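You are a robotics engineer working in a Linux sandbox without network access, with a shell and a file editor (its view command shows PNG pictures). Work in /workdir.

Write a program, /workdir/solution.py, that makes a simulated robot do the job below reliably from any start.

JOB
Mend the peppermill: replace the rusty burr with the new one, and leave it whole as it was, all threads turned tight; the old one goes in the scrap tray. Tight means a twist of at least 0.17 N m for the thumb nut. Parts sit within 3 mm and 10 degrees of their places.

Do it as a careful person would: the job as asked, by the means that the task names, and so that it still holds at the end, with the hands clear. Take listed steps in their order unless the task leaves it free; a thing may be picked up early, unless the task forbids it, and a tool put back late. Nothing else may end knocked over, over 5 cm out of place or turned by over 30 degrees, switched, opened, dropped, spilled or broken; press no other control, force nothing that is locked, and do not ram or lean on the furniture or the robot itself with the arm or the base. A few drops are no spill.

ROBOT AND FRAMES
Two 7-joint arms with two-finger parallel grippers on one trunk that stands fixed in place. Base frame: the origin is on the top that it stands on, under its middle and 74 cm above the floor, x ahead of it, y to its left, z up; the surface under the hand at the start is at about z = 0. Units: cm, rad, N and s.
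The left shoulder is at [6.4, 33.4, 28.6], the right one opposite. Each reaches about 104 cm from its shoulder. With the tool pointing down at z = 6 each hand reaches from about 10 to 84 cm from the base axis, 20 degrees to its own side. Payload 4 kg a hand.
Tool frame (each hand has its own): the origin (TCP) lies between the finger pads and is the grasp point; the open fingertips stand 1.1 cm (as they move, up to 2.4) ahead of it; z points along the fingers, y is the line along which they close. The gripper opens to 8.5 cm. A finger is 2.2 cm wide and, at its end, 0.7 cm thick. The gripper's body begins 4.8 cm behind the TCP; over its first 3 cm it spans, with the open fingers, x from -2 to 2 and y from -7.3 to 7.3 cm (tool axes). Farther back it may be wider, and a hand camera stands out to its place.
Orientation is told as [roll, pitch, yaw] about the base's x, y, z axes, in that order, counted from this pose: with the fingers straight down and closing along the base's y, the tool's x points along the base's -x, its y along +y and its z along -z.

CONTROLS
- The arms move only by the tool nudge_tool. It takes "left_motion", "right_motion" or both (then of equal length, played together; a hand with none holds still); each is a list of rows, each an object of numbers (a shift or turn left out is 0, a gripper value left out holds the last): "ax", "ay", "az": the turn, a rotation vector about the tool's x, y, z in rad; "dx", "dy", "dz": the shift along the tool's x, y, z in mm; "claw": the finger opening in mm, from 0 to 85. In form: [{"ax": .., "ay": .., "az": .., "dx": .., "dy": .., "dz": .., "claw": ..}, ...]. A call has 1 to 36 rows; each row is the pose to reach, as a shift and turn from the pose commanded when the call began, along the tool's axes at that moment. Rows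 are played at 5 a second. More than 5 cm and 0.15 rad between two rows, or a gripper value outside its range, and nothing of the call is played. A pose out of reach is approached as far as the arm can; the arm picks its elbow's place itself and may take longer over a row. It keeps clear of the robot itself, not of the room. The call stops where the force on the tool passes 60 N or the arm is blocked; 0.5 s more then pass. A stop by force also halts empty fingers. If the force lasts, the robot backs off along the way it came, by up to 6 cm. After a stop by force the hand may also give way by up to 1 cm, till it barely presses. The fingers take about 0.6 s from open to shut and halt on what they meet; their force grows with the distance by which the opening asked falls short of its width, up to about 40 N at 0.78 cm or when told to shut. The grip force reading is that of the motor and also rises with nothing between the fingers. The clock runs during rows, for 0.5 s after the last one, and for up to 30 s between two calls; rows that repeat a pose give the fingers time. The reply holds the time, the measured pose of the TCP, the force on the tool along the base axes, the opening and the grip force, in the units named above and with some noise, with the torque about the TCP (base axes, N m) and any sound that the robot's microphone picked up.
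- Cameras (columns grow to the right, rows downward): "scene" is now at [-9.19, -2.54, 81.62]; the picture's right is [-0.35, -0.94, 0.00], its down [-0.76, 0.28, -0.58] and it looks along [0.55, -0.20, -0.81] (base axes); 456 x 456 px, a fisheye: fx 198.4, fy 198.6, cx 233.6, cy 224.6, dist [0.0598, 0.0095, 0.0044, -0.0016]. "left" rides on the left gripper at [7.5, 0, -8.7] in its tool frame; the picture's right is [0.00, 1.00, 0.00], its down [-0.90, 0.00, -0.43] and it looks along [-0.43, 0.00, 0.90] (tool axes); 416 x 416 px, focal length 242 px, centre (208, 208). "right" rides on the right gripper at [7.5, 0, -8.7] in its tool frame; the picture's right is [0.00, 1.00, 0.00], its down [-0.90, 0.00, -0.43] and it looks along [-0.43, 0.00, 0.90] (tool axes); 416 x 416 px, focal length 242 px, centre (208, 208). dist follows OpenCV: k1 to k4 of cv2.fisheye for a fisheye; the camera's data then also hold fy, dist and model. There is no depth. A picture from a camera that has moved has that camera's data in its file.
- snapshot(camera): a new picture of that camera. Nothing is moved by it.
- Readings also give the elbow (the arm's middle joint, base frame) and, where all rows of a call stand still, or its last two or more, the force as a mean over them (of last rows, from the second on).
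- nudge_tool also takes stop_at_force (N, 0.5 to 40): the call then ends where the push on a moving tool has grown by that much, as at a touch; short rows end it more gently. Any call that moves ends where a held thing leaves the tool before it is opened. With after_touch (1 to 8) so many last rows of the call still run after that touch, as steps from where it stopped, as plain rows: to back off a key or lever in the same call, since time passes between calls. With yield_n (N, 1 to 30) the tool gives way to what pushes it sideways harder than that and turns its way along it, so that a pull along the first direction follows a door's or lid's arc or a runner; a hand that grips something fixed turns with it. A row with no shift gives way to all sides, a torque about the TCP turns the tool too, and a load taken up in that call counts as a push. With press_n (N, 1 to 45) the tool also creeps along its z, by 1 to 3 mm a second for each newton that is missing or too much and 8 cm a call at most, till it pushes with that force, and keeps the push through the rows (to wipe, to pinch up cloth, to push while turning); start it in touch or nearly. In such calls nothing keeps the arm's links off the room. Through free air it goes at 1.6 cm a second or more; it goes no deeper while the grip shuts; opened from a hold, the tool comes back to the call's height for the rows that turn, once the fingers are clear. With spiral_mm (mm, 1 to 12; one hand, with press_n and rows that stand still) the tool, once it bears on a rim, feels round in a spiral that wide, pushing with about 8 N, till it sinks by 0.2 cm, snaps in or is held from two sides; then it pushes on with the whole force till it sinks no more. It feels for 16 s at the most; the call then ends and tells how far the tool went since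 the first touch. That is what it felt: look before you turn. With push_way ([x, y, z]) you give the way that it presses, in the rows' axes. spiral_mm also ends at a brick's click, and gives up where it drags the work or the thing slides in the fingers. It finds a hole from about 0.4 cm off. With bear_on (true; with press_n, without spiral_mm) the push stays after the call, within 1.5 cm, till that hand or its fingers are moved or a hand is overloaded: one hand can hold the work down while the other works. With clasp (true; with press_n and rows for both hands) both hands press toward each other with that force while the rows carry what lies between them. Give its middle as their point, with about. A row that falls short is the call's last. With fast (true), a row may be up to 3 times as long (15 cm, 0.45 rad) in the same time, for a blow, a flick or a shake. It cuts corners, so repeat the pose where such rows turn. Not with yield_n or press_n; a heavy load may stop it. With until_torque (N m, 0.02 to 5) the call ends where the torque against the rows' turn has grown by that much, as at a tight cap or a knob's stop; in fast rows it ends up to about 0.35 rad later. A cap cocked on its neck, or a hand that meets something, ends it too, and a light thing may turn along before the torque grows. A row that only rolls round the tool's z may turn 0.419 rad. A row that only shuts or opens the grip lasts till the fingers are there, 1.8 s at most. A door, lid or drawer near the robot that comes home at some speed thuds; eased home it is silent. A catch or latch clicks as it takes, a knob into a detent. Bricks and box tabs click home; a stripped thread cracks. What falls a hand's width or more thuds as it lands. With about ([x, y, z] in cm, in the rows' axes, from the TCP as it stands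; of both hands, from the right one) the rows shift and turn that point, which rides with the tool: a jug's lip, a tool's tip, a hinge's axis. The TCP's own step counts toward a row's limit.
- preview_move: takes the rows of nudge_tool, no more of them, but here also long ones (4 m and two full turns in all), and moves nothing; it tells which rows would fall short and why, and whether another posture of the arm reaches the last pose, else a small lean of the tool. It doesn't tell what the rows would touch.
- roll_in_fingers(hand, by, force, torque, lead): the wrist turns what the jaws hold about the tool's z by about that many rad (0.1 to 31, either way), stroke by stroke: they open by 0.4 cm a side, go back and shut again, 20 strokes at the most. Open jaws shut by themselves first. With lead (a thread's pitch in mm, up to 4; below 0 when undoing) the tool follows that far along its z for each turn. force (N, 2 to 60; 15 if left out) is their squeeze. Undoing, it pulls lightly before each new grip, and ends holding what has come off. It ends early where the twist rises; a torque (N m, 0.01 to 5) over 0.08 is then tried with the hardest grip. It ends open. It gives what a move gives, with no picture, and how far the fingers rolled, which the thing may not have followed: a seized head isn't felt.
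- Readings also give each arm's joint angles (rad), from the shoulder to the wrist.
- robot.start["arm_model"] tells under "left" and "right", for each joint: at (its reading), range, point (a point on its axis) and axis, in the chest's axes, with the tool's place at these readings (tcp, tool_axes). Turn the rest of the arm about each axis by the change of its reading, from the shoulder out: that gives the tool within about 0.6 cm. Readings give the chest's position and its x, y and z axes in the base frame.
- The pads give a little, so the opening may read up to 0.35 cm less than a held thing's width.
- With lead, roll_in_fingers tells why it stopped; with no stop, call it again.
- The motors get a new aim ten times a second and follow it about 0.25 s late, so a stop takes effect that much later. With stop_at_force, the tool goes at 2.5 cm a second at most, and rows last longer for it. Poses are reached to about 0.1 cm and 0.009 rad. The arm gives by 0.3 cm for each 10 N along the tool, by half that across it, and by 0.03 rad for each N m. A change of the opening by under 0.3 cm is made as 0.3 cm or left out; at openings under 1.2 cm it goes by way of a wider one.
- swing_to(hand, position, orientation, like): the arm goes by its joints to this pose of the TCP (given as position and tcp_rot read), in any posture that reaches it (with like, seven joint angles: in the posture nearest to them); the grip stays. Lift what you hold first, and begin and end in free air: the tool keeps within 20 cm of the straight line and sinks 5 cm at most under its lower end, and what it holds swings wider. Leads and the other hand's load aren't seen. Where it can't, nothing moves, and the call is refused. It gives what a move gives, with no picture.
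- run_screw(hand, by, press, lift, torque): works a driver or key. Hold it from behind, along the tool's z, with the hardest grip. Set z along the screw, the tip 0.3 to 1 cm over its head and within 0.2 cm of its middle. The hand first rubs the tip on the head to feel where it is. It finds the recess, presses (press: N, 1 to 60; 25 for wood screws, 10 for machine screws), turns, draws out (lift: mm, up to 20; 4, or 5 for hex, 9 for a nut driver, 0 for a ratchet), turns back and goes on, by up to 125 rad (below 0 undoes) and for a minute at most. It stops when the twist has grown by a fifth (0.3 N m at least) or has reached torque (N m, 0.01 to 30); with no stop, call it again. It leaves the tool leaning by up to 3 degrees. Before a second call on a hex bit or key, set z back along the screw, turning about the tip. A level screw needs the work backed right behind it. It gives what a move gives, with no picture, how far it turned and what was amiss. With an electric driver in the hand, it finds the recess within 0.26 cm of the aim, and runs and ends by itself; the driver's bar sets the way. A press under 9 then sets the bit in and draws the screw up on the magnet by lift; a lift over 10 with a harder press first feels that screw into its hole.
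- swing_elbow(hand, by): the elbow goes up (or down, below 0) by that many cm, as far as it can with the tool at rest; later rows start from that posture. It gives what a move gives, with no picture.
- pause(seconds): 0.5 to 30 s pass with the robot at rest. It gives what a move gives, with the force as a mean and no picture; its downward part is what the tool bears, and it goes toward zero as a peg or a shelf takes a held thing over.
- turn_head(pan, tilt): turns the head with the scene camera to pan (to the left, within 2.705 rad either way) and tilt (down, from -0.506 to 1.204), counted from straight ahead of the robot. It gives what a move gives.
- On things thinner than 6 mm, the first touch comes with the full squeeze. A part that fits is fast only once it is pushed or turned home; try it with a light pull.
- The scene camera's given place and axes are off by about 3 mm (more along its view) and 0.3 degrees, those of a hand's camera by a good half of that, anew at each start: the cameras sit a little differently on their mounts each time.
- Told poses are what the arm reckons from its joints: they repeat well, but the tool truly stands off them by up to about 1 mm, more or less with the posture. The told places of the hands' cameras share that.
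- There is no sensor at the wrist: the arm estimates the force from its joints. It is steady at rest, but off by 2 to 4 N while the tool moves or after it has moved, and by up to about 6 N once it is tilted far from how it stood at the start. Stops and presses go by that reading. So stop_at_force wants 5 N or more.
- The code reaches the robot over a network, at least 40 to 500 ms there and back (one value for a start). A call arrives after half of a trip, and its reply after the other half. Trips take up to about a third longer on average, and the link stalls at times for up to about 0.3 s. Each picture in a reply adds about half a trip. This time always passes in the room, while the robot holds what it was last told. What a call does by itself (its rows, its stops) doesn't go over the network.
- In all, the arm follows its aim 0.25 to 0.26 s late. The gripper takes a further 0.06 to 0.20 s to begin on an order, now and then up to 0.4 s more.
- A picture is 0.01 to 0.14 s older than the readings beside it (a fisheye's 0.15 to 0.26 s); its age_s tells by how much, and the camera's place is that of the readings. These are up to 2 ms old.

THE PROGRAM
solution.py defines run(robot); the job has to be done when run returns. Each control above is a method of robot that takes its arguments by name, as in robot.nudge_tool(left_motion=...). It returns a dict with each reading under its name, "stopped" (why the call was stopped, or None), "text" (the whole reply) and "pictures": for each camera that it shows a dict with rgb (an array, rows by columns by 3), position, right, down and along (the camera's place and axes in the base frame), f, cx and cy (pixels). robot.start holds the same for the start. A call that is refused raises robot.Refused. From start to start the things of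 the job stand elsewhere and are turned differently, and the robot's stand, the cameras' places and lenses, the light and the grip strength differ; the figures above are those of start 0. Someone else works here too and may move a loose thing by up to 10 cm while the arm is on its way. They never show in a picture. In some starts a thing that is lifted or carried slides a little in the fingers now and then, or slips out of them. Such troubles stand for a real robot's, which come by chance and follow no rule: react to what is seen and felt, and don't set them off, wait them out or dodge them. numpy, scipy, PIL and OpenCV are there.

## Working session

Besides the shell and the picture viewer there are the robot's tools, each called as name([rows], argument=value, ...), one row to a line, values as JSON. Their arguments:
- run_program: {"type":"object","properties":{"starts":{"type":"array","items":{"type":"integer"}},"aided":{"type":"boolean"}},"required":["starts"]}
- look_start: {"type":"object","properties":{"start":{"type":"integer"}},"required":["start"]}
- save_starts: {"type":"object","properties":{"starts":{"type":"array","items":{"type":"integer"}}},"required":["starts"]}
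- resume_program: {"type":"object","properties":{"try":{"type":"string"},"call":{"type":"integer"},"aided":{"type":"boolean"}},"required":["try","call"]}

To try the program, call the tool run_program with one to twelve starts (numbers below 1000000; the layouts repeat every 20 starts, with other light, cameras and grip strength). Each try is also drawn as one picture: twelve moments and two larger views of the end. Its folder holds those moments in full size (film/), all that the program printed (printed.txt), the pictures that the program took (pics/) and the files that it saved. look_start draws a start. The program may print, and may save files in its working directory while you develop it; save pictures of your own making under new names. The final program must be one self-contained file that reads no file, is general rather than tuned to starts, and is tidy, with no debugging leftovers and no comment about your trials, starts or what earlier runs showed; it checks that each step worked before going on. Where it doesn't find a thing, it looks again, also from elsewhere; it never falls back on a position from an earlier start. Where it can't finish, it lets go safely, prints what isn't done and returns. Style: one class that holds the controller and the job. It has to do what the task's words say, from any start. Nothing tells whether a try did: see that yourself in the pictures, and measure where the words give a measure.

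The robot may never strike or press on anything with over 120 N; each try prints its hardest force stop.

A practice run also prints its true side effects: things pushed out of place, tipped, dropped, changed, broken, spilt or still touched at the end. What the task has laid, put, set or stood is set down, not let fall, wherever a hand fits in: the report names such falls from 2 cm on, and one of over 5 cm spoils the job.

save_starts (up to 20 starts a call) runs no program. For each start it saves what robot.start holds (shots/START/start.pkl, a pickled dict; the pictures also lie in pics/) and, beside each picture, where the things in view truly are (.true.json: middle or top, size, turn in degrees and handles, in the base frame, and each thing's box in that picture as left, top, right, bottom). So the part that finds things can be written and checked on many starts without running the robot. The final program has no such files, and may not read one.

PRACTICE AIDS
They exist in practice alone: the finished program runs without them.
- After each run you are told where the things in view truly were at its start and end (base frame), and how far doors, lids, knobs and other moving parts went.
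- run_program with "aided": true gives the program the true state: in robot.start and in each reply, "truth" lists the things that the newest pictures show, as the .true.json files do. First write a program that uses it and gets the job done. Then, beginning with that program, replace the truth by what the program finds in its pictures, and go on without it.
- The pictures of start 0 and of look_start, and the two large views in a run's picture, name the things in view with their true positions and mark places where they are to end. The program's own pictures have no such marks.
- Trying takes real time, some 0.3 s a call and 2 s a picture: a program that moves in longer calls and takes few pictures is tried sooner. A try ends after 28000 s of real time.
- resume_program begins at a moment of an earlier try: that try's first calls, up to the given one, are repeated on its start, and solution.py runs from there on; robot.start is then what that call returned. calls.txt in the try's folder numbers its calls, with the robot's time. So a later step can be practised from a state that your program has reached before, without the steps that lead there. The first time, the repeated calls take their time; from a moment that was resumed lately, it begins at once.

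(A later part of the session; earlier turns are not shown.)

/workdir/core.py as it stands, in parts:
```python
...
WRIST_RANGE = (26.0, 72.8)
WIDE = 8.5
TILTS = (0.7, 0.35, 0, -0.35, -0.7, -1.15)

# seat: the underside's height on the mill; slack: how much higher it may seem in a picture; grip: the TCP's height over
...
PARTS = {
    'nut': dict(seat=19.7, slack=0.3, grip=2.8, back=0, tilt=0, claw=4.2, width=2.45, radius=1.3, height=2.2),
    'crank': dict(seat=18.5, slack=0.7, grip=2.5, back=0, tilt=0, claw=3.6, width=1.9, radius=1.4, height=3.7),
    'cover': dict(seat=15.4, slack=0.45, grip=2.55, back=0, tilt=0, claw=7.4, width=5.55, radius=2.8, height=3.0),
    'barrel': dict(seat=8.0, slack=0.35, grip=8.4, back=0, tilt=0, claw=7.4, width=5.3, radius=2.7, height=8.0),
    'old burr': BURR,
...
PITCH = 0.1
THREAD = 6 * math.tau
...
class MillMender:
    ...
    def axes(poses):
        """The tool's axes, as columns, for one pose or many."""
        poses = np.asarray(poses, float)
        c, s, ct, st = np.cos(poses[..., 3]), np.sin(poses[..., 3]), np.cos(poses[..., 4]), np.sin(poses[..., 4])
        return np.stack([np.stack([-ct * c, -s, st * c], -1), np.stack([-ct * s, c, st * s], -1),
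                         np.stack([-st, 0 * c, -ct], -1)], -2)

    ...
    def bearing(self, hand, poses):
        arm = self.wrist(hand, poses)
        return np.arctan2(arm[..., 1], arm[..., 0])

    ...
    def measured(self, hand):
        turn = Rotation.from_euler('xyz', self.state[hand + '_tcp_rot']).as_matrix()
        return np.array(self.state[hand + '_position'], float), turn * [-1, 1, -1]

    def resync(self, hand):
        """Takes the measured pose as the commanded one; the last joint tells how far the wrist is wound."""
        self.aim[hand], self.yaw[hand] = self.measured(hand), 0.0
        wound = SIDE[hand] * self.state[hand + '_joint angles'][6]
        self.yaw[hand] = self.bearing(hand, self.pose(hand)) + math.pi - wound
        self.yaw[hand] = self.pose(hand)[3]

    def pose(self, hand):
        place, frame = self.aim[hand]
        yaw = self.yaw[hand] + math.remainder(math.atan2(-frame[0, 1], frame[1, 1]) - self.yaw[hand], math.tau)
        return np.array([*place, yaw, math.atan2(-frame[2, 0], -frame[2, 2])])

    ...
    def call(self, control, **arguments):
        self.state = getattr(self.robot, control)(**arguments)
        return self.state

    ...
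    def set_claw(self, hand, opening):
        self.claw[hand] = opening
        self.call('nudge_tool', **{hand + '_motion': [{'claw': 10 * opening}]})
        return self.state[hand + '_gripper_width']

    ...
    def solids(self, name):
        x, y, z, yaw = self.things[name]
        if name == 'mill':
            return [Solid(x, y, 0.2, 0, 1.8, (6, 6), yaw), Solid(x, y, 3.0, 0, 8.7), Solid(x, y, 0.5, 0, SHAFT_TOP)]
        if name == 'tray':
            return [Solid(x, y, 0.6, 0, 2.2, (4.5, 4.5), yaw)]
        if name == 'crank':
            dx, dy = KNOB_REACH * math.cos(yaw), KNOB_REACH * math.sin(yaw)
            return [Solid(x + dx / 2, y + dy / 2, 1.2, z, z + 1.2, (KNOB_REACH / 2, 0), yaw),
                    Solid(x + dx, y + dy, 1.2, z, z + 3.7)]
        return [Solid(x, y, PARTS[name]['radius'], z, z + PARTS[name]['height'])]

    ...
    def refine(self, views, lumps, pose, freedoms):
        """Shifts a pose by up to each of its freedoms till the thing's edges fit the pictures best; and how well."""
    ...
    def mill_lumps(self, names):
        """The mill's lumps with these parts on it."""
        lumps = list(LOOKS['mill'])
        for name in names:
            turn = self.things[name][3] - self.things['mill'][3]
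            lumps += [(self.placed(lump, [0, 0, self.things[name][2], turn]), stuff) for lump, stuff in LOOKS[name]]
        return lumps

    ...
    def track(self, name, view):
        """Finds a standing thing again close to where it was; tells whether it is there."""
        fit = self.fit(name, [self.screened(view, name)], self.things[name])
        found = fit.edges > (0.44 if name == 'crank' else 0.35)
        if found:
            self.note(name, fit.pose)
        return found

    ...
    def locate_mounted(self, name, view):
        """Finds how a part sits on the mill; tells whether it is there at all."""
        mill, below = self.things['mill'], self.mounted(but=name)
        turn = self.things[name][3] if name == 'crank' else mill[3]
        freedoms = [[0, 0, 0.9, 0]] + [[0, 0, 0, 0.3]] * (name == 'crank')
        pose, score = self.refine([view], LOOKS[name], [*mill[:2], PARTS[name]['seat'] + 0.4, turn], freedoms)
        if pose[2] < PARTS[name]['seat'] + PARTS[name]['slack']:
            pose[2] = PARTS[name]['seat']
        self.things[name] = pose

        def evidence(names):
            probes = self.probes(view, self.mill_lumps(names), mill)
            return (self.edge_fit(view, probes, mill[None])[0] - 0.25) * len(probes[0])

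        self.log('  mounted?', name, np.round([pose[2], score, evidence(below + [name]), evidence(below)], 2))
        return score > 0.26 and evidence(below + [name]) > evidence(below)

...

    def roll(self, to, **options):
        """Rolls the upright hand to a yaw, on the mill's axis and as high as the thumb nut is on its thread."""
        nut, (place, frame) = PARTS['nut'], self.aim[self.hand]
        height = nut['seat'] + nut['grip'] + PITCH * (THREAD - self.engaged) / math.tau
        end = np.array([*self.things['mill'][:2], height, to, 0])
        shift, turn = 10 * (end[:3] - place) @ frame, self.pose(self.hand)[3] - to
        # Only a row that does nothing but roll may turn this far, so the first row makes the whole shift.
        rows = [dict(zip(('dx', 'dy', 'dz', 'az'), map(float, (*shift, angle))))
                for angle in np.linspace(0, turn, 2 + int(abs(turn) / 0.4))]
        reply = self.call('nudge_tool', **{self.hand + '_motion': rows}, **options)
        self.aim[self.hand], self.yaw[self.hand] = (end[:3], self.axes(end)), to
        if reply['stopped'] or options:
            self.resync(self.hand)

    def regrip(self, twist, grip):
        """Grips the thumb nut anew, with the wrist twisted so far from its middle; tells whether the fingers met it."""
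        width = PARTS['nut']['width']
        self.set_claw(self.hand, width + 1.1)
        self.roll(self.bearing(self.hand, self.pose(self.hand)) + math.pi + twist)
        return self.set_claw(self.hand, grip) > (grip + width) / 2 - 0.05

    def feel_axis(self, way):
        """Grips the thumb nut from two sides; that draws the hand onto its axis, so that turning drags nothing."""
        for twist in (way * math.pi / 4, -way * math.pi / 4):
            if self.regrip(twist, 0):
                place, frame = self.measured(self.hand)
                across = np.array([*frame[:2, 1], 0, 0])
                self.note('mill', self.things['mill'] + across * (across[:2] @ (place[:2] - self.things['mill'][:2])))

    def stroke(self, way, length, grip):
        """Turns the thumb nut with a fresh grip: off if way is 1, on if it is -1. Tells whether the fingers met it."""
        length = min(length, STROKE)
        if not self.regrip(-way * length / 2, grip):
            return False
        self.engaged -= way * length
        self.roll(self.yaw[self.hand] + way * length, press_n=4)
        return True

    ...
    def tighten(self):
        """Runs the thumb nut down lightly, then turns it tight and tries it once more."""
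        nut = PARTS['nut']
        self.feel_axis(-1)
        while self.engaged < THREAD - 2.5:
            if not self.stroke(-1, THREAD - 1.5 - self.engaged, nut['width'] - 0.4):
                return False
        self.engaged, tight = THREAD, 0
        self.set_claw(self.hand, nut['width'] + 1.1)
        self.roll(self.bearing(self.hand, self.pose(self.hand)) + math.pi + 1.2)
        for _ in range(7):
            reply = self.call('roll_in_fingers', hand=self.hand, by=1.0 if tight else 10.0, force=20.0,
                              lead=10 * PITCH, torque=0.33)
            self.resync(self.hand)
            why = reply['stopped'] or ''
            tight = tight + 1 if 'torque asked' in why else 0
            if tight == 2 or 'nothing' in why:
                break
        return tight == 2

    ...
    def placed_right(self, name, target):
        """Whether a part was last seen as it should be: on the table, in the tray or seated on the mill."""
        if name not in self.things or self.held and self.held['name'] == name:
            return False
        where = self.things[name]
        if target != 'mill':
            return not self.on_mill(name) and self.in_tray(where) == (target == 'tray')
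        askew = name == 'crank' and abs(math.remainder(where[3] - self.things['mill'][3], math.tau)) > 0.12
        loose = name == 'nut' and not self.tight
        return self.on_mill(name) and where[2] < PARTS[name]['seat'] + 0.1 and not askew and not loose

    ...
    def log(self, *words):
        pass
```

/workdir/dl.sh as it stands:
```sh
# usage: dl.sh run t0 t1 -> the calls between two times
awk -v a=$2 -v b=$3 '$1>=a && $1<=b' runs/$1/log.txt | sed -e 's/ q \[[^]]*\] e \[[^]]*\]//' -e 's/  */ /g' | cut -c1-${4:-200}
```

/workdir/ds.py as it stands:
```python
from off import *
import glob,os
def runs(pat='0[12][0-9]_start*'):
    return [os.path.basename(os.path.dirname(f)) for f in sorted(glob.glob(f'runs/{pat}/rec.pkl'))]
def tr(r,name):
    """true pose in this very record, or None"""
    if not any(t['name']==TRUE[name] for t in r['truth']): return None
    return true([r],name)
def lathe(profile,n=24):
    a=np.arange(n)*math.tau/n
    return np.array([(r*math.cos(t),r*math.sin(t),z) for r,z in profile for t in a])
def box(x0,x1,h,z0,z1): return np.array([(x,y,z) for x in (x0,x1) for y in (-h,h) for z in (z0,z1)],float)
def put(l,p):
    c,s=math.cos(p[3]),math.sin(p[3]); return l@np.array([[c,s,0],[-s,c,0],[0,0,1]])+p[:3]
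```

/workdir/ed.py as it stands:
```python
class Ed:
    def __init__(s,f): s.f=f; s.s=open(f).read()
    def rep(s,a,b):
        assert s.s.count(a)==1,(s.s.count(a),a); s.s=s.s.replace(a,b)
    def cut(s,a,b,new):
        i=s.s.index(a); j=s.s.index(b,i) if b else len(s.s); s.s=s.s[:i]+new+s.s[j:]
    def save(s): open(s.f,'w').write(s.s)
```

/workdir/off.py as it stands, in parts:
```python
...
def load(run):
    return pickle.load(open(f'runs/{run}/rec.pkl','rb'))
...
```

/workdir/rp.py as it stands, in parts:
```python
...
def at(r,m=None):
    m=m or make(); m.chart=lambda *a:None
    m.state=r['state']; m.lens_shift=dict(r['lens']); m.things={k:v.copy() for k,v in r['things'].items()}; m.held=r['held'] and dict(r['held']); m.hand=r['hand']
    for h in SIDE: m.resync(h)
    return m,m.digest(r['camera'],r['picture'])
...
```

resume_program(try="041_start509", call=306, aided=true)

```text
start 509: the program ran to its end; ended at 687 s after 72 calls; force stops 0; side effects: none; picture: runs/043_start509/film.png
truly, at the start (base frame, cm): new burr middle [22.3, 42.7, 1.4], turned -37.0 degrees; mill barrel middle [55.0, 36.0, 12.0], turned -180.0 degrees; domed cover middle [55.0, 36.0, 16.9], turned -180.0 degrees; mill crank middle [51.3, 36.0, 20.4], turned -180.0 degrees; thumb nut middle [55.0, 36.0, 20.8], turned -180.0 degrees; mill scrap top [31.4, 37.9, 0.4], turned -178.0 degrees; leaflet middle [29.0, 10.9, 13.3], turned 0.0 degrees; white pizza box right lid wing middle [44.2, -10.4, 0.2], turned to 0.0 degrees (shut 90.0, open 0.0); white pizza box right back ear middle [56.2, -9.4, 0.2], turned to 0.0 degrees (shut 90.0, open 0.0)
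truly, at the end (base frame, cm): mill barrel middle [54.4, 36.6, 12.0], turned 172.0 degrees; domed cover middle [54.4, 36.6, 16.9], turned 171.0 degrees; mill crank middle [50.8, 37.7, 20.3], turned 163.0 degrees; thumb nut middle [54.4, 36.6, 20.8], turned 156.0 degrees; rusty burr middle [31.3, 37.8, 1.8], turned 135.0 degrees; mill scrap top [31.4, 37.9, 0.4], turned -178.0 degrees; pepper mill base middle [54.4, 36.6, 10.3], turned 172.0 degrees; scrap tray middle [31.4, 37.9, 1.1], turned -178.0 degrees; leaflet middle [83.5, 12.7, 13.3], turned -172.0 degrees; leaflet middle [29.0, 10.9, 13.3], turned 0.0 degrees
truly, parts that move: white pizza box right lid wing turns from 90 (shut) to 0 (open) degrees: 0 at the start, 0 to 0 on the way, 0 at the end; white pizza box right back ear turns from 90 (shut) to 0 (open) degrees: 0 at the start, 0 to 0 on the way, 0 at the end
 (170.0, 20.3), (179.0, 10.3)]  []
step -2.768 T [-0.05, -0.16, 0.19] F [1.1, -3.6, -0.9] w 2.4 [(-177.0, 20.8), (170.0, 20.3), (178.0, 10.3)]  []
step -2.869 T [-0.27, -0.38, 0.19] F [0.4, -3.5, -1.6] w 2.45 [(-178.0, 20.8), (170.0, 20.4), (178.0, 10.3)]  []
step -2.971 T [-0.13, -0.21, 0.03] F [0.1, -4.1, -1.6] w 2.45 [(-179.0, 20.8), (169.0, 20.4), (178.0, 10.3)]  []
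step -3.075 T [-0.17, -0.12, 0.03] F [1.0, -3.9, -1.8] w 2.48 [(-180.0, 20.8), (169.0, 20.4), (177.0, 10.3)]  []
step 3.108 T [-0.08, -0.45, -0.01] F [-0.8, -3.7, -1.2] w 2.48 [(-180.0, 20.8), (169.0, 20.4), (177.0, 10.3)]  []
step 3.009 T [-0.11, -0.35, -0.18] F [0.0, -3.3, -1.8] w 2.48 [(180.0, 20.8), (169.0, 20.4), (177.0, 10.3)]  []
step 2.904 T [0.12, -0.36, -0.15] F [-3.3, -4.7, -0.8] w 2.4 [(180.0, 20.8), (169.0, 20.4), (177.0, 10.3)]  []
step 2.812 T [-0.09, -0.4, 0.02] F [-2.6, -3.6, -2.1] w 2.4 [(180.0, 20.8), (169.0, 20.4), (177.0, 10.3)]  []
step 2.712 T [0.26, -0.23, -0.06] F [-6.6, -3.5, -1.0] w 2.45 [(177.0, 20.8), (166.0, 20.4), (174.0, 10.3)]  []
step 2.616 T [-0.07, -0.33, 0.07] F [-7.8, -1.3, -2.3] w 2.45 [(175.0, 20.8), (164.0, 20.4), (173.0, 10.3)]  []
step 2.509 T [0.19, -0.3, -0.26] F [-6.8, -1.6, -1.5] w 2.48 [(173.0, 20.8), (164.0, 20.4), (172.0, 10.3)]  []
step 2.408 T [-0.04, -0.17, -0.1] F [-6.0, -0.9, -1.5] w 2.48 [(167.0, 20.8), (163.0, 20.4), (172.0, 10.3)]  []
step 2.313 T [0.27, -0.29, -0.04] F [-7.3, -2.6, -1.1] w 2.48 [(162.0, 20.8), (163.0, 20.4), (172.0, 10.3)]  []
step 2.213 T [0.17, -0.36, 0.04] F [-7.4, -0.8, -1.0] w 2.48 [(156.0, 20.8), (163.0, 20.4), (172.0, 10.3)]  []
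open 2.213 T [0.16, -0.16, -0.17] F [-1.1, -0.6, -0.7] w 3.6 [(156.0, 20.8), (163.0, 20.3), (172.0, 10.3)]  []
still 2.213 T [0.14, -0.15, -0.16] F [-1.1, -0.6, -0.7] w 3.6 [(156.0, 20.8), (163.0, 20.3), (172.0, 10.3)]  []
free 2.11 T [0.16, -0.4, -0.23] F [-1.8, 0.2, -1.0] w 3.6 [(156.0, 20.8), (163.0, 20.3), (172.0, 10.3)]  []
free 2.004 T [-0.03, -0.5, -0.18] F [-2.3, 0.7, -1.4] w 3.6 [(156.0, 20.8), (163.0, 20.3), (172.0, 10.3)]  []
free 1.909 T [-0.05, -0.41, -0.25] F [-3.0, 0.8, -1.9] w 3.6 [(156.0, 20.8), (163.0, 20.3), (172.0, 10.3)]  []
free back 2.007 T [-0.03, -0.3, -0.25] F [-2.1, 0.5, -2.6] w 3.6 [(156.0, 20.8), (163.0, 20.3), (172.0, 10.3)]  []
free back 2.107 T [-0.23, -0.39, -0.18] F [-2.2, 1.7, -1.8] w 3.6 [(156.0, 20.8), (163.0, 20.3), (172.0, 10.3)]  []
free back 2.208 T [-0.11, -0.29, 0.0] F [-1.9, 0.3, -0.8] w 3.6 [(156.0, 20.8), (163.0, 20.3), (172.0, 10.3)]  []
```

```bash
cd /workdir && head -16 runs/043_start509/printed.txt | cut -c1-170; for r in 010_start0 017_start1 018_start0; do echo == $r; grep -i -B1 -A1 torque runs/$r/printed.txt | cut -c1-230 | head -24; done
```

```text
open -1.88 T [-0.17, -0.3, -0.21] F [-2.0, 0.8, -1.5] w 3.6 [(-23.0, 20.8), (179.0, 20.3), (-180.0, 10.3)]  []
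shut -1.88 T [-0.02, -0.25, -0.22] F [1.3, 1.1, -1.4] w 2.48 [(-23.0, 20.8), (179.0, 20.3), (-180.0, 10.3)]  []
turn 2.007 T [0.24, -0.32, 0.06] F [-2.0, -4.7, -1.5] w 2.48 [(-161.0, 20.9), (171.0, 20.4), (179.0, 10.4)]  []
open 2.005 T [0.15, -0.15, -0.12] F [-1.0, 0.1, 0.1] w 3.65 [(-161.0, 20.8), (171.0, 20.3), (179.0, 10.3)]  []
back -1.878 T [0.13, -0.08, -0.2] F [-0.9, 0.6, -1.7] w 3.65 [(-161.0, 20.8), (171.0, 20.3), (179.0, 10.3)]  []
shut -1.878 T [0.12, 0.02, -0.2] F [-1.2, 0.8, -1.8] w 2.48 [(-161.0, 20.8), (171.0, 20.3), (179.0, 10.3)]  []
step -1.972 T [0.17, -0.12, -0.01] F [-1.3, -0.5, -1.6] w 2.48 [(-167.0, 20.8), (171.0, 20.3), (179.0, 10.3)]  []
step -2.068 T [0.23, -0.23, 0.04] F [-0.8, -0.7, -0.8] w 2.48 [(-172.0, 20.8), (171.0, 20.3), (179.0, 10.3)]  []
step -2.171 T [0.11, -0.49, -0.09] F [-0.3, -1.3, -1.1] w 2.48 [(-172.0, 20.8), (171.0, 20.3), (179.0, 10.3)]  []
step -2.274 T [0.2, -0.32, 0.08] F [2.1, -1.7, -1.9] w 2.48 [(-173.0, 20.8), (171.0, 20.3), (179.0, 10.3)]  []
step -2.379 T [0.27, -0.23, -0.03] F [-0.3, -2.5, -0.4] w 2.48 [(-173.0, 20.8), (171.0, 20.3), (179.0, 10.3)]  []
step -2.48 T [0.22, -0.09, -0.33] F [1.9, -0.6, -2.2] w 2.48 [(-173.0, 20.8), (171.0, 20.3), (179.0, 10.3)]  []
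step -2.578 T [0.3, -0.28, -0.27] F [0.1, -2.8, -0.8] w 2.45 [(-173.0, 20.8), (171.0, 20.3), (179.0, 10.3)]  []
step -2.674 T [-0.02, -0.22, 0.13] F [-0.8, -4.4, -2.8] w 2.45 [(-174.0, 20.8), (170.0, 20.3), (179.0, 10.3)]  []
step -2.768 T [-0.05, -0.16, 0.19] F [1.1, -3.6, -0.9] w 2.4 [(-177.0, 20.8), (170.0, 20.3), (178.0, 10.3)]  []
step -2.869 T [-0.27, -0.38, 0.19] F [0.4, -3.5, -1.6] w 2.45 [(-178.0, 20.8), (170.0, 20.4), (178.0, 10.3)]  []
== 010_start0
    TRUE pepper mill base [50.0, -20.9, 10.3] [12.0, 12.0, 20.6] 1.0 0 [0.0, 20.6]
roll t 675.2 p [50.07, -20.97, 22.07] r [-0.007, 0.007, 0.813] F [0.2, -0.9, -0.2] T [0.3, 0.08, 0.07] w 3.56 g 0.3 stop the twist at the wrist rose to the torque asked for
   > fingers rolled: 2.618
   > strokes: 3
   > stopped: the twist at the wrist rose to the torque asked for
    TRUE mill crank [51.2, -35.3, 1.9] [9.3, 1.9, 3.7] 4.0 0 [0.0, 3.7]
== 017_start1
shut 226.1 [55.03, 35.99, 22.86] [-0.009, 0.0, 2.314] F [0.4, -0.3, 0.3] T [-0.02, 0.05, 0.23] w 2.48 q7 0.119 nut [55.0, 36.0, 21.4] -176.0 1 
turned 228.0 [55.04, 35.93, 22.81] [-0.005, 0.002, -3.046] F [1.3, 2.2, 2.2] T [-0.44, 0.31, 0.1] w 2.48 q7 -0.452 nut [55.0, 36.0, 21.4] -123.0 1 stopped in row 3 (left hand): the torque grew by the amount asked; the commanded po
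pulled 229.8 [55.04, 35.93, 23.07] [-0.005, 0.002, -3.046] F [0.8, 1.0, -0.5] T [-0.31, 0.2, -0.1] w 2.48 q7 -0.45 nut [55.0, 36.0, 21.6] -123.0 1 
== 018_start0
start 687 22.87 0.784 T 0.11 w 3.56 q7 -2.231 nut 20.8 -66.0 the twist at the wrist rose to the torque asked for fingers rolled: 5.864 strokes: 4
roll 0.2 699 22.86 0.751 T 0.02 w 3.56 q7 -2.262 nut 20.8 -69.0 the twist at the wrist rose to the torque asked for fingers rolled: 0.017 strokes: 2
roll 0.3 711 22.84 0.63 T 0.26 w 3.56 q7 -2.367 nut 20.8 -74.0 the twist at the wrist rose to the torque asked for fingers rolled: 0.035 strokes: 2
roll 0.4 744 22.88 -0.017 T 0.13 w 3.64 q7 -2.882 nut 20.8 -79.0  fingers rolled: 1.501 strokes: 4
```

```bash
cd /workdir && sh dl.sh 041_start509 45 72 170; sed -n 28,45p runs/041_start509/calls.txt | tr '\n' ';'; cat > solution.py <<'E'
import numpy as np
def run(robot):
    H = 'left'
    def truth():
        s = robot.snapshot(camera=H)
        T = s.get('truth') or []
        T = T if isinstance(T, list) else T.get('things', [])
        d = {t['name']: t for t in T}
        return [d[n]['yaw'] if n in d else None for n in ('thumb nut', 'mill crank', 'pepper mill base')]
    y0 = truth()
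    print(y0)
    for F in (3, 5, 7, 10, 13, 16, 20, 25, 30, 40, 60):
        r = robot.roll_in_fingers(hand=H, by=-0.4, force=F)
        y = truth()
        print(F, y, r[H + '_position'], r[H + '_tcp_rot'][2], r['stopped'], r['text'].split('fingers rolled')[-1].replace('\n', ' ')[:30])
        if abs((y[0] - y0[0] + 180) % 360 - 180) > 40:
            break
E
```

```text
 56.9 . nudge l [55.14, 36.1, 28.37] [-0.003, 0.002, -1.185] F [-1.8, -0.2, -0.3] w 8.53 
 56.9 PIC 10 spot nut
 56.9 fit mill 0 [55.04 36.06 0. 3.14] 1 0.54 0.41
 56.9 mounted? nut [19.7 0.38 88.97 78.71]
 56.9 SPOT nut True [55.04 36.06 19.7 3.14] err [0.04 0.06 0. 0. ] tilt 0 | mill [55.04 36.06 0. 3.14] err [0.04 0.06 0. 0.01] tilt 0
 59.3 . nudge l [55.08, 36.05, 25.06] [-0.002, 0.002, -1.18] F [-1.5, -1.6, -0.1] w 4.2 
 61.3 . nudge l {'stop_at_force': 9} [55.11, 36.05, 22.49] [-0.004, 0.002, -1.18] F [-0.4, -0.1, 0.2] w 4.2 
 62.4 . nudge l [55.1, 36.05, 22.49] [-0.002, 0.002, -1.18] F [-0.3, -0.2, 0.3] w 3.52 
 64.2 . nudge l [55.09, 36.12, 22.51] [-0.004, 0.002, -2.297] F [-2.4, -0.1, -0.8] w 3.52 
 65.4 . nudge l [55.03, 36.16, 22.51] [-0.005, 0.0, -2.292] F [-3.8, -0.1, -0.6] w 2.48 
 66.6 . nudge l [55.06, 36.08, 22.48] [0.004, -0.002, -2.291] F [-1.1, -0.9, -0.8] w 3.55 
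 68.8 . nudge l [54.97, 36.16, 22.47] [0.002, 0.0, 2.419] F [-1.6, -0.3, -0.3] w 3.55 
 70.1 . nudge l [54.98, 36.14, 22.55] [0.004, 0.0, 2.42] F [-1.0, -0.3, -0.1] w 2.48 
 71.5 . nudge l [54.96, 36.14, 22.44] [0.004, -0.002, 2.42] F [-0.9, -1.1, -1.2] w 3.55 
28 44.1 s snapshot;29 54.8 s preview_move;30 55.3 s preview_move;31 56.9 s nudge_tool;32 57.1 s snapshot;33 59.3 s nudge_tool;34 61.3 s nudge_tool;35 62.4 s nudge_tool;36 64.2 s nudge_tool;37 65.4 s nudge_tool;38 66.6 s nudge_tool;39 68.8 s nudge_tool;40 70.1 s nudge_tool;41 71.5 s nudge_tool;42 74.2 s nudge_tool;43 75.5 s nudge_tool;44 83.6 s nudge_tool;45 85.2 s nudge_tool;
```

resume_program(try="041_start509", call=308, aided=true)

```text
start 509: the program ran to its end; ended at 718 s after 7 calls; force stops 0; side effects: none; picture: runs/044_start509/film.png
truly, at the start (base frame, cm): new burr middle [22.3, 42.7, 1.4], turned -37.0 degrees; mill barrel middle [55.0, 36.0, 12.0], turned -180.0 degrees; domed cover middle [55.0, 36.0, 16.9], turned -180.0 degrees; mill crank middle [51.3, 36.0, 20.4], turned -180.0 degrees; thumb nut middle [55.0, 36.0, 20.8], turned -180.0 degrees; mill scrap top [31.4, 37.9, 0.4], turned -178.0 degrees; leaflet middle [29.0, 10.9, 13.3], turned 0.0 degrees; white pizza box right lid wing middle [44.2, -10.4, 0.2], turned to 0.0 degrees (shut 90.0, open 0.0); white pizza box right back ear middle [56.2, -9.4, 0.2], turned to 0.0 degrees (shut 90.0, open 0.0)
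truly, at the end (base frame, cm): mill barrel middle [55.0, 36.1, 12.0], turned 180.0 degrees; domed cover middle [55.1, 36.1, 16.9], turned 179.0 degrees; mill crank middle [51.4, 36.6, 20.3], turned 173.0 degrees; thumb nut middle [55.1, 36.1, 20.8], turned 173.0 degrees; rusty burr middle [31.3, 37.8, 1.8], turned 135.0 degrees; mill scrap top [31.4, 37.9, 0.4], turned -178.0 degrees; pepper mill base middle [55.1, 36.1, 10.3], turned 180.0 degrees; scrap tray middle [31.4, 37.9, 1.1], turned -178.0 degrees; leaflet middle [83.5, 12.7, 13.3], turned -172.0 degrees; leaflet middle [29.0, 10.9, 13.3], turned 0.0 degrees
truly, parts that move: white pizza box right lid wing turns from 90 (shut) to 0 (open) degrees: 0 at the start, 0 to 0 on the way, 0 at the end; white pizza box right back ear turns from 90 (shut) to 0 (open) degrees: 0 at the start, 0 to 0 on the way, 0 at the end
[125.0, 172.0, 179.0]
3 [143.0, 172.0, 180.0] [55.06, 36.18, 22.16] 2.119 None : -0.401 strokes: 4
5 [161.0, 173.0, 180.0] [55.09, 36.17, 22.17] 2.501 None : -0.401 strokes: 3
7 [173.0, 173.0, 180.0] [55.11, 36.2, 22.11] 2.703 it turns too hard, or the strokes slip, at about 0.50 N m : -0.384 strokes: 4 stopped: i
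```

```bash
cd /workdir && grep roll_in runs/041_start513/calls.txt runs/041_start512/calls.txt; cat > solution.py <<'E'
import numpy as np
def run(robot):
    H = 'left'
    def truth():
        s = robot.snapshot(camera=H)
        T = s.get('truth') or []
        T = T if isinstance(T, list) else T.get('things', [])
        d = {t['name']: t for t in T}
        return [d[n]['yaw'] if n in d else None for n in ('thumb nut', 'mill crank', 'pepper mill base')]
    def go(rows, **o):
        return robot.nudge_tool(**{H + '_motion': rows}, **o)
    r = go([{'claw': 36}])
    r = go([{'dz': 10 * (r[H + '_position'][2] - 22.5)}] * 2)
    y0 = truth()
    print(y0, r[H + '_position'])
    for claw in (23.0, 23.0, 20.5, 18.5, 0, 0, 0, 0):
        go([{'claw': claw}])
        out = []
        for k in range(3):
            r = go([{'az': -0.06}, {'az': -0.12}, {'az': -0.12}])
            out.append(truth()[0])
        print('claw', claw, 'w', r[H + '_gripper_width'], 'g', r[H + '_grip_force'], out, truth())
        go([{'claw': 36}])
        go([{'az': 0.36}])
E
```

```text
runs/041_start513/calls.txt:310 645.0 s roll_in_fingers
runs/041_start513/calls.txt:311 656.1 s roll_in_fingers
runs/041_start512/calls.txt:315 584.5 s roll_in_fingers
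runs/041_start512/calls.txt:316 595.3 s roll_in_fingers
```

resume_program(try="041_start509", call=308, aided=true)

```text
start 509: the program ran to its end; ended at 732 s after 83 calls; force stops 0; side effects: none; picture: runs/045_start509/film.png
truly, at the start (base frame, cm): new burr middle [22.3, 42.7, 1.4], turned -37.0 degrees; mill barrel middle [55.0, 36.0, 12.0], turned -180.0 degrees; domed cover middle [55.0, 36.0, 16.9], turned -180.0 degrees; mill crank middle [51.3, 36.0, 20.4], turned -180.0 degrees; thumb nut middle [55.0, 36.0, 20.8], turned -180.0 degrees; mill scrap top [31.4, 37.9, 0.4], turned -178.0 degrees; leaflet middle [29.0, 10.9, 13.3], turned 0.0 degrees; white pizza box right lid wing middle [44.2, -10.4, 0.2], turned to 0.0 degrees (shut 90.0, open 0.0); white pizza box right back ear middle [56.2, -9.4, 0.2], turned to 0.0 degrees (shut 90.0, open 0.0)
truly, at the end (base frame, cm): mill barrel middle [55.1, 36.1, 12.0], turned 180.0 degrees; domed cover middle [55.1, 36.1, 16.9], turned 179.0 degrees; mill crank middle [51.4, 36.6, 20.3], turned 172.0 degrees; thumb nut middle [55.1, 36.1, 20.8], turned 128.0 degrees; rusty burr middle [31.3, 37.8, 1.8], turned 135.0 degrees; mill scrap top [31.4, 37.9, 0.4], turned -178.0 degrees; pepper mill base middle [55.1, 36.1, 10.3], turned 180.0 degrees; scrap tray middle [31.4, 37.9, 1.1], turned -178.0 degrees; leaflet middle [83.5, 12.7, 13.3], turned -172.0 degrees; leaflet middle [29.0, 10.9, 13.3], turned 0.0 degrees
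truly, parts that move: white pizza box right lid wing turns from 90 (shut) to 0 (open) degrees: 0 at the start, 0 to 0 on the way, 0 at the end; white pizza box right back ear turns from 90 (shut) to 0 (open) degrees: 0 at the start, 0 to 0 on the way, 0 at the end
[125.0, 172.0, 179.0] [55.07, 36.14, 22.47]
claw 23.0 w 2.48 g 22.6 [125.0, 125.0, 125.0] [125.0, 172.0, 179.0]
claw 23.0 w 2.48 g 22.2 [125.0, 125.0, 125.0] [125.0, 172.0, 180.0]
claw 20.5 w 2.48 g 20.7 [125.0, 126.0, 126.0] [126.0, 172.0, 180.0]
claw 18.5 w 2.48 g 26.8 [126.0, 126.0, 126.0] [126.0, 172.0, 180.0]
claw 0 w 2.48 g 41.7 [126.0, 126.0, 126.0] [126.0, 172.0, 180.0]
claw 0 w 2.48 g 42.1 [126.0, 127.0, 127.0] [127.0, 172.0, 180.0]
claw 0 w 2.48 g 41.5 [127.0, 127.0, 127.0] [127.0, 172.0, 180.0]
claw 0 w 2.48 g 41.3 [128.0, 128.0, 128.0] [128.0, 172.0, 180.0]
```

resume_program(try="041_start509", call=41, aided=true)

```text
start 509: the program ran to its end; ended at 149 s after 83 calls; force stops 0; side effects: none; picture: runs/046_start509/film.png
truly, at the start (base frame, cm): new burr middle [22.3, 42.7, 1.4], turned -37.0 degrees; mill barrel middle [55.0, 36.0, 12.0], turned -180.0 degrees; domed cover middle [55.0, 36.0, 16.9], turned -180.0 degrees; mill crank middle [51.3, 36.0, 20.4], turned -180.0 degrees; thumb nut middle [55.0, 36.0, 20.8], turned -180.0 degrees; mill scrap top [31.4, 37.9, 0.4], turned -178.0 degrees; leaflet middle [29.0, 10.9, 13.3], turned 0.0 degrees; white pizza box right lid wing middle [44.2, -10.4, 0.2], turned to 0.0 degrees (shut 90.0, open 0.0); white pizza box right back ear middle [56.2, -9.4, 0.2], turned to 0.0 degrees (shut 90.0, open 0.0)
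truly, at the end (base frame, cm): new burr middle [22.3, 42.7, 1.4], turned -37.0 degrees; mill barrel middle [55.0, 36.0, 12.0], turned -180.0 degrees; domed cover middle [55.0, 36.0, 16.9], turned -180.0 degrees; mill crank middle [51.2, 36.0, 20.2], turned -179.0 degrees; thumb nut middle [55.0, 36.0, 20.8], turned -20.0 degrees; mill scrap top [31.4, 37.9, 0.4], turned -178.0 degrees; pepper mill base middle [55.0, 36.0, 10.3], turned 180.0 degrees; scrap tray middle [31.4, 37.9, 1.1], turned -178.0 degrees; leaflet middle [83.5, 12.7, 13.3], turned -172.0 degrees; leaflet middle [29.0, 10.9, 13.3], turned 0.0 degrees
truly, parts that move: white pizza box right lid wing turns from 90 (shut) to 0 (open) degrees: 0 at the start, 0 to 0 on the way, 0 at the end; white pizza box right back ear turns from 90 (shut) to 0 (open) degrees: 0 at the start, 0 to 0 on the way, 0 at the end; white pizza box lid turns from 90 (shut) to 0 (open) degrees: 0 at the start, 0 to 0 on the way, 0 at the end; white pizza box back wall turns from 90 (shut) to 0 (open) degrees: -0 at the start, -0 to -0 on the way, -0 at the end; white pizza box lid flap turns from 90 (shut) to 0 (open) degrees: 0 at the start, 0 to 0 on the way, 0 at the end; white pizza box left lid wing turns from 90 (shut) to 0 (open) degrees: 0 at the start, 0 to 0 on the way, 0 at the end; white pizza box right side turns from 90 (shut) to 0 (open) degrees: 0 at the start, 0 to 0 on the way, 0 at the end; white pizza box left back ear turns from 90 (shut) to 0 (open) degrees: 0 at the start, 0 to 0 on the way, 0 at the end
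[-180.0, -180.0, -180.0] [54.97, 36.12, 22.53]
claw 23.0 w 2.48 g 20.4 [-174.0, -167.0, -160.0] [-160.0, -180.0, -180.0]
claw 23.0 w 2.48 g 40.5 [-158.0, -151.0, -144.0] [-144.0, -180.0, -180.0]
claw 20.5 w 2.45 g 20.2 [-138.0, -131.0, -124.0] [-124.0, -180.0, -180.0]
claw 18.5 w 2.45 g 24.5 [-117.0, -110.0, -103.0] [-103.0, -180.0, -180.0]
claw 0 w 2.48 g 42.0 [-96.0, -89.0, -82.0] [-82.0, -179.0, -180.0]
claw 0 w 2.48 g 42.1 [-75.0, -68.0, -62.0] [-62.0, -179.0, -180.0]
claw 0 w 2.4 g 41.3 [-55.0, -48.0, -41.0] [-41.0, -179.0, 180.0]
claw 0 w 2.48 g 42.0 [-34.0, -27.0, -20.0] [-20.0, -179.0, 180.0]
```

```bash
cd /workdir && cat > solution.py <<'E'
import numpy as np, math
def run(robot):
    H = 'left'
    def truth():
        s = robot.snapshot(camera=H)
        T = s.get('truth') or []
        T = T if isinstance(T, list) else T.get('things', [])
        d = {t['name']: t for t in T}
        return [d[n]['yaw'] if n in d else None for n in ('thumb nut', 'mill crank', 'pepper mill base')]
    def go(rows, **o):
        return robot.nudge_tool(**{H + '_motion': rows}, **o)
    def home(z):
        r = go([{'claw': 36}])
        turn = math.remainder(r[H + '_tcp_rot'][2] + 1.875, math.tau)
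        if turn > 1.5: turn -= math.tau
        n = int(abs(turn) / 0.4) + 1
        r = go([{'az': turn * (i + 1) / n} for i in range(n)])
        r = go([{'dz': 10 * (r[H + '_position'][2] - z)}] * 2)
        return r
    out = open('out.txt', 'w')
    for z in (22.6, 22.6, 22.15, 22.6, 22.15, 22.6, 22.15, 22.6):
        r = home(z)
        line = [z, r[H + '_position'], truth()]
        for by in (10.0, 1.0):
            r = robot.roll_in_fingers(hand=H, by=by, force=20.0, lead=1.0, torque=0.33)
            line += ['|', truth(), r[H + '_position'][2], 'torque asked' in (r['stopped'] or ''), r['text'].split('fingers rolled:')[-1].split()[:3:2]]
        print(*line, file=out, flush=True)
        r = robot.roll_in_fingers(hand=H, by=-3.2, force=60.0, lead=-1.0, torque=1.0)
        print('    undo', truth(), r[H + '_position'][2], r['stopped'], r['text'].split('fingers rolled:')[-1].split()[:3:2], file=out, flush=True)
E
```

```text
(no output)
```

resume_program(try="041_start509", call=306, aided=true)

```text
start 509: the program ran to its end; ended at 1047 s after 80 calls; force stops 0; side effects: none; picture: runs/047_start509/film.png
truly, at the start (base frame, cm): new burr middle [22.3, 42.7, 1.4], turned -37.0 degrees; mill barrel middle [55.0, 36.0, 12.0], turned -180.0 degrees; domed cover middle [55.0, 36.0, 16.9], turned -180.0 degrees; mill crank middle [51.3, 36.0, 20.4], turned -180.0 degrees; thumb nut middle [55.0, 36.0, 20.8], turned -180.0 degrees; mill scrap top [31.4, 37.9, 0.4], turned -178.0 degrees; leaflet middle [29.0, 10.9, 13.3], turned 0.0 degrees; white pizza box right lid wing middle [44.2, -10.4, 0.2], turned to 0.0 degrees (shut 90.0, open 0.0); white pizza box right back ear middle [56.2, -9.4, 0.2], turned to 0.0 degrees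 (shut 90.0, open 0.0)
truly, at the end (base frame, cm): mill barrel middle [55.1, 36.0, 12.0], turned -179.0 degrees; domed cover middle [55.1, 36.1, 16.9], turned -179.0 degrees; mill crank middle [51.3, 36.3, 20.2], turned 176.0 degrees; thumb nut middle [55.1, 36.1, 20.8], turned -3.0 degrees; rusty burr middle [31.3, 37.8, 1.8], turned 135.0 degrees; mill scrap top [31.4, 37.9, 0.4], turned -178.0 degrees; pepper mill base middle [55.1, 36.1, 10.3], turned -179.0 degrees; scrap tray middle [31.4, 37.9, 1.1], turned -178.0 degrees; leaflet middle [83.5, 12.7, 13.3], turned -172.0 degrees; leaflet middle [29.0, 10.9, 13.3], turned 0.0 degrees
truly, parts that move: white pizza box right lid wing turns from 90 (shut) to 0 (open) degrees: 0 at the start, 0 to 0 on the way, 0 at the end; white pizza box right back ear turns from 90 (shut) to 0 (open) degrees: 0 at the start, 0 to 0 on the way, 0 at the end
```

```bash
cd /workdir && cat runs/047_start509/out.txt
```

```text
22.6 [55.13, 36.41, 22.63] [-23.0, 179.0, -180.0] | [-177.0, 179.0, -180.0] 22.57 True ['3.264', '4'] | [-179.0, 179.0, -180.0] 22.56 True ['0.017', '2']
    undo [1.0, 180.0, -180.0] 22.64 None ['-3.194', '2']
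22.6 [55.14, 36.19, 22.56] [1.0, 180.0, -180.0] | [-175.0, 179.0, -180.0] 22.39 True ['3.107', '3'] | [-178.0, 179.0, -180.0] 22.39 True ['0.017', '2']
    undo [3.0, 180.0, -180.0] 22.47 None ['-3.194', '2']
22.15 [55.11, 36.1, 22.19] [3.0, 180.0, -180.0] | [89.0, 170.0, 179.0] 22.05 True ['4.241', '6'] | [80.0, 170.0, 179.0] 22.08 True ['0.017', '2']
    undo [163.0, 172.0, -179.0] 22.15 None ['-3.194', '2']
22.6 [54.96, 36.03, 22.63] [163.0, 172.0, -179.0] | [163.0, 172.0, -179.0] 22.6 True ['0.367', '2'] | [163.0, 172.0, -179.0] 22.59 True ['0.017', '2']
    undo [164.0, 172.0, -179.0] 22.63 None ['-3.194', '3']
22.15 [55.03, 36.12, 22.22] [164.0, 172.0, -179.0] | [126.0, 172.0, -179.0] 22.14 True ['0.942', '2'] | [120.0, 172.0, -179.0] 22.15 True ['0.017', '2']
    undo [-159.0, 172.0, -179.0] 22.17 None ['-3.194', '3']
22.6 [55.09, 36.15, 22.52] [-159.0, 172.0, -179.0] | [-175.0, 172.0, -179.0] 22.48 True ['0.96', '2'] | [-176.0, 172.0, -179.0] 22.49 True ['0.017', '2']
    undo [4.0, 176.0, -179.0] 22.53 None ['-3.194', '3']
22.15 [55.08, 36.24, 22.11] [4.0, 176.0, -179.0] | [168.0, 171.0, -179.0] 22.09 True ['3.473', '3'] | [168.0, 171.0, -179.0] 22.07 True ['0.017', '2']
    undo [-14.0, 176.0, -179.0] 22.21 None ['-3.194', '2']
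22.6 [55.08, 36.08, 22.64] [-14.0, 176.0, -179.0] | [-173.0, 176.0, -179.0] 22.56 True ['2.269', '3'] | [-175.0, 176.0, -179.0] 22.54 True ['0.017', '2']
    undo [-3.0, 176.0, -179.0] 22.6 None ['-3.194', '2']
```

```bash
cd /workdir && cat rp.py; python3 - <<'E'
from ed import Ed
e=Ed('core.py')
e.cut("    def roll(self, to, **options):","    def feel_axis(self, way):",'''    def roll(self, to, **options):
        """Rolls the upright hand to a yaw, on the mill's axis and as high as the thumb nut is on its thread.

        Tells whether it got there. Only a row that does nothing but roll may be long, so the first makes the shift.
        """
        nut, (place, frame) = PARTS['nut'], self.aim[self.hand]
        height = nut['seat'] + nut['grip'] + PITCH * (THREAD - self.engaged) / math.tau
        end = np.array([*self.things['mill'][:2], height, to, 0])
        shift, turn = 10 * (end[:3] - place) @ frame, self.pose(self.hand)[3] - to
        rows = [dict(zip(('dx', 'dy', 'dz', 'az'), map(float, (*shift, angle))))
                for angle in np.linspace(0, turn, 2 + int(abs(turn) / 0.4))]
        reply = self.call('nudge_tool', **{self.hand + '_motion': rows}, **options)
        place = self.measured(self.hand)[0]
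        arrived = np.linalg.norm(place - end[:3]) < 0.15
        if 'press_n' in options:
            end[2] = place[2] - ARM_GIVE * options['press_n']
        elif not arrived:
            self.log('   drift', np.round(place - end[:3], 2))
            end[:3] = place
        self.aim[self.hand], self.yaw[self.hand] = (end[:3], self.axes(end)), to
        if reply['stopped']:
            self.resync(self.hand)
        return arrived

    def wind_back(self, twist):
        """Lets the thumb nut go and twists the wrist so far from its middle, with the fingertips clear of the crank."""
        self.set_claw(self.hand, PARTS['nut']['width'] + 1.1)
        yaw = self.bearing(self.hand, self.pose(self.hand)) + math.pi + twist
        if not self.roll(yaw):
            self.roll(yaw)

    def regrip(self, twist, grip):
        """Grips the thumb nut anew at this twist of the wrist; tells whether the fingers met it."""
        self.wind_back(twist)
        return self.set_claw(self.hand, grip) > (grip + PARTS['nut']['width']) / 2 - 0.05

''')
e.rep("""        self.set_claw(self.hand, nut['width'] + 1.1)
        self.roll(self.bearing(self.hand, self.pose(self.hand)) + math.pi + 1.2)
""","""        self.wind_back(1.2)
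""")
e.rep("WIDE = 8.5\n","WIDE = 8.5\nARM_GIVE = 0.04\n")
e.rep("""        turn = self.things[name][3] if name == 'crank' else mill[3]
""","""        if name == 'crank':
            mill[3] = self.refine([view], self.mill_lumps(below), mill, [[0, 0, 0, 0.2]])[0][3]
        turn = self.things[name][3] if name == 'crank' else mill[3]
""")
e.save()
E
```

```text
"""replay helpers for new-style records"""
from ds import *
import time
np.set_printoptions(suppress=True,linewidth=200)
def at(r,m=None):
    m=m or make(); m.chart=lambda *a:None
    m.state=r['state']; m.lens_shift=dict(r['lens']); m.things={k:v.copy() for k,v in r['things'].items()}; m.held=r['held'] and dict(r['held']); m.hand=r['hand']
    for h in SIDE: m.resync(h)
    return m,m.digest(r['camera'],r['picture'])
def overlay(m,v,items,centre,half=60,zoom=4):
    c=m.project(v,centre)[0].astype(int); x0,y0=np.clip(c-half,0,416-2*half)
    im=cv2.resize(v['rgb'][y0:y0+2*half,x0:x0+2*half],None,fx=zoom,fy=zoom,interpolation=cv2.INTER_CUBIC)
    for lumps,pose,col in items:
        e=m.probes(v,lumps,pose)[0]
        for p in m.project(v,m.placed(e,pose))[0]:
            cv2.circle(im,tuple(np.round((p-[x0,y0]+0.5)*zoom-0.5).astype(int).tolist()),1,col,-1)
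    return im
def full(run,upto=None):
    """state and map as at a record"""
    recs=load(run); m=make(); m.log=lambda *a:None
    for r in recs[:upto]:
        m.state=r['state']; m.lens_shift=dict(r['lens']); m.things={k:v.copy() for k,v in r['things'].items()}; m.held=r['held'] and dict(r['held']); m.hand=r['hand']
        for h in SIDE: m.resync(h)
        v=m.digest(r['camera'],r['picture'])
    m.maps=None
    return m,v,recs
```

```bash
cd /workdir && cat > y2.py <<'E'
from rp import *
import glob
out=[]
for d in sorted(glob.glob('runs/028_*')+glob.glob('runs/035_*')+glob.glob('runs/04[01]_*')):
    R=load(d[5:])
    line=[]
    for r in R:
        if r['tag']!='spot crank' or r['held']: continue
        T={t['name']:t for t in r['truth']}
        if r['things']['crank'][2]<5 or 'mill crank' not in T or 'pepper mill base' not in T: continue
        m,v=at(r); m.log=lambda *a:None
        ok=m.track('mill',v) and m.locate_mounted('crank',v)
        em=math.degrees(math.remainder(m.things['mill'][3]-math.radians(T['pepper mill base']['yaw']),math.tau))
        ec=math.degrees(math.remainder(m.things['crank'][3]-math.radians(T['mill crank']['yaw']),math.tau))
        rel=math.degrees(math.remainder(m.things['crank'][3]-m.things['mill'][3],math.tau))
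        line.append('%s m%.1f c%.1f rel %.1f'%('' if ok else 'NO',em,ec,rel)); out.append((em,ec))
    print(d[5:],' | '.join(line))
print(np.std(out,0),np.abs(out).max(0))
E
python3 y2.py
```

```text
028_start304  m0.3 c0.6 rel 0.3 |  m-0.0 c0.3 rel 0.4 |  m-0.8 c-0.5 rel -0.7
028_start307  m-0.8 c0.2 rel 1.0
028_start309  m-1.0 c-0.0 rel 0.9 |  m-0.1 c-0.8 rel -0.8 |  m0.2 c0.9 rel -0.3
028_start400  m-0.6 c-0.7 rel -0.1 |  m-1.2 c-0.0 rel 1.2 |  m-0.7 c0.7 rel -0.6
028_start401  m0.2 c0.2 rel 0.0 |  m-0.4 c0.1 rel 0.5 |  m0.1 c0.6 rel -0.5
028_start405  m0.1 c-0.1 rel -0.2 |  m-0.2 c0.0 rel 0.3 |  m-0.5 c0.6 rel 0.2
028_start408  m0.1 c0.2 rel 0.1 |  m0.6 c0.2 rel -0.4 |  m0.6 c0.5 rel -2.1
028_start412  m-0.1 c-0.2 rel -0.0 |  m0.1 c0.1 rel -0.0 |  m-0.0 c0.2 rel -1.7
028_start413  m-0.3 c-0.3 rel 0.0 |  m-0.6 c-0.1 rel 0.5 |  m-0.4 c-0.6 rel -1.2
028_start414  m-0.5 c-0.7 rel -0.2 |  m0.9 c0.5 rel -0.3 |  m-1.4 c-0.9 rel -0.5
028_start417  m-0.6 c-0.9 rel -0.4
028_start419  m0.1 c0.4 rel 0.4 |  m-0.3 c0.4 rel 0.7 |  m-0.7 c-0.3 rel -0.6
035_start304  m0.0 c0.1 rel 0.1 |  m-0.1 c0.7 rel 0.8 |  m0.5 c0.1 rel -1.4
035_start307  m-0.4 c-0.1 rel 0.2 |  m0.0 c0.1 rel 0.0 |  m-0.2 c-0.0 rel 0.1
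035_start309  m-0.9 c-0.4 rel 0.5 |  m-0.1 c-0.2 rel -0.2 |  m0.2 c0.2 rel -1.1
035_start317  m-0.1 c-0.6 rel -0.5 |  m0.2 c0.2 rel -0.1 |  m-0.3 c0.0 rel -0.7
035_start318  m-0.7 c-0.1 rel 0.6 |  m0.1 c0.2 rel 0.1 |  m0.1 c0.3 rel -0.8
035_start427  m0.7 c-0.1 rel -0.8 |  m0.0 c-0.3 rel -0.3 |  m-0.1 c0.1 rel -1.8
040_start1000  m-0.4 c-0.2 rel 0.1 |  m0.1 c-0.1 rel -0.2 |  m-0.1 c0.3 rel -1.6
040_start1005  m-0.0 c-0.2 rel -0.1 |  m-0.7 c0.2 rel 0.8 |  m0.3 c-0.5 rel -1.8
040_start1007  m0.2 c-0.3 rel -0.5 |  m0.3 c-0.4 rel -0.7 |  m-0.4 c0.6 rel -1.0
040_start1008  m-0.2 c-0.3 rel -0.2 |  m-0.3 c0.7 rel 1.0 |  m-0.3 c0.6 rel -1.1
041_start504  m-0.8 c-0.1 rel 0.7 |  m1.0 c0.7 rel -0.3 |  m-0.7 c1.0 rel -0.2
041_start506  m0.1 c-0.5 rel -0.6 |  m-0.6 c-0.3 rel 0.3 |  m-0.1 c0.0 rel -0.8
041_start509  m-0.2 c-0.2 rel 0.0 |  m-0.1 c0.8 rel 0.9 |  m0.1 c0.5 rel -6.6
041_start511  m-0.6 c-0.3 rel 0.3 |  m-0.4 c0.2 rel 0.6 |  m-0.7 c0.8 rel 0.5
041_start512  m-0.1 c-0.3 rel -0.2 |  m-0.4 c0.1 rel 0.5 |  m-0.4 c0.1 rel -0.5
041_start513  m-0.4 c-0.3 rel 0.1 |  m0.1 c-0.0 rel -0.1 |  m-0.4 c0.9 rel -0.7
041_start514  m-0.4 c-0.4 rel -0.0 |  m0.7 c0.4 rel -0.2 |  m-0.1 c0.4 rel -0.5
041_start516  m-0.4 c0.2 rel 0.6 |  m-0.0 c0.5 rel 0.5 |  m-0.6 c0.1 rel -0.3
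[0.43566854 0.43631447] [1.39844972 1.01364346]
```

```bash
cd /workdir && sed -i 's/math.tau)) > 0.12$/math.tau)) > 0.075/' core.py && grep -n "askew =" core.py && cat ex5.py | head -50; tail -9 runs/041_start513/calls.txt
```

```text
1323:        askew = name == 'crank' and abs(math.remainder(where[3] - self.things['mill'][3], math.tau)) > 0.075


def run(robot):
    np.set_printoptions(suppress=True, linewidth=200)
    m = Dev(robot)
    import glob, pickle
    for source in SOURCES:
        recs = pickle.load(open('/workdir/runs/%s/rec.pkl' % source, 'rb'))
        if any(np.allclose(r['state']['left_position'], m.state['left_position'], atol=0.05) and np.allclose(r['state']['right_position'], m.state['right_position'], atol=0.05) and abs(r['t'] - m.state['t']) < 1.5 for r in recs):
            break
    m.restore(source, m.state['t'])
    robot.start = recs[0]['state']
    rng = np.random.default_rng(int(source[-3:]) + SEED)
    for name in NAMES:
        try:
            m.busy = name
            m.tag = 'drop'
            if not m.take(name, 'table'):
                m.search(name)
                m.take(name, 'table')
            if not (m.held and m.bring('table')):
                print('no', name); continue
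            h = m.hand
            p = m.pose(h)
            for tilt in (-1.1, -0.8):
                goals = [[p[0], p[1], p[2] + rng.uniform(1, 5), m.bearing(h, p) + math.pi + rng.uniform(-2, 2), tilt] for k in range(3)]
                if m.go_to(h, goals):
                    break
            m.holding()
            m.held = None
            m.set_claw(h, WIDE)
            m.call('pause', seconds=2)
            t0 = m.state['t']
            m.log('DROPPED', name)
            m.straighten()
            m.search(name)
            t = m.known[TRUE[name]]
            print(name, 'after', round(m.state['t'] - t0), 's', m.events, 'true', t['centre'], t['tilt'], m.error(name))
        except Exception:
            t = m.known[TRUE[name]]
            print(name, t['centre'], t['tilt'], traceback.format_exc()[-400:])
        m.events.clear()
        m.save()
SOURCES = ['028_start412', '028_start400', '028_start413', '028_start405']
SEED = 0
NAMES = ('nut', 'new burr', 'nut', 'new burr', 'cover', 'crank', 'barrel')
311 656.1 s roll_in_fingers
312 657.3 s nudge_tool
313 658.7 s nudge_tool
314 660.2 s nudge_tool
315 660.6 s snapshot
316 661.2 s snapshot
317 662.5 s nudge_tool
318 662.9 s preview_move
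319 666.1 s nudge_tool
```

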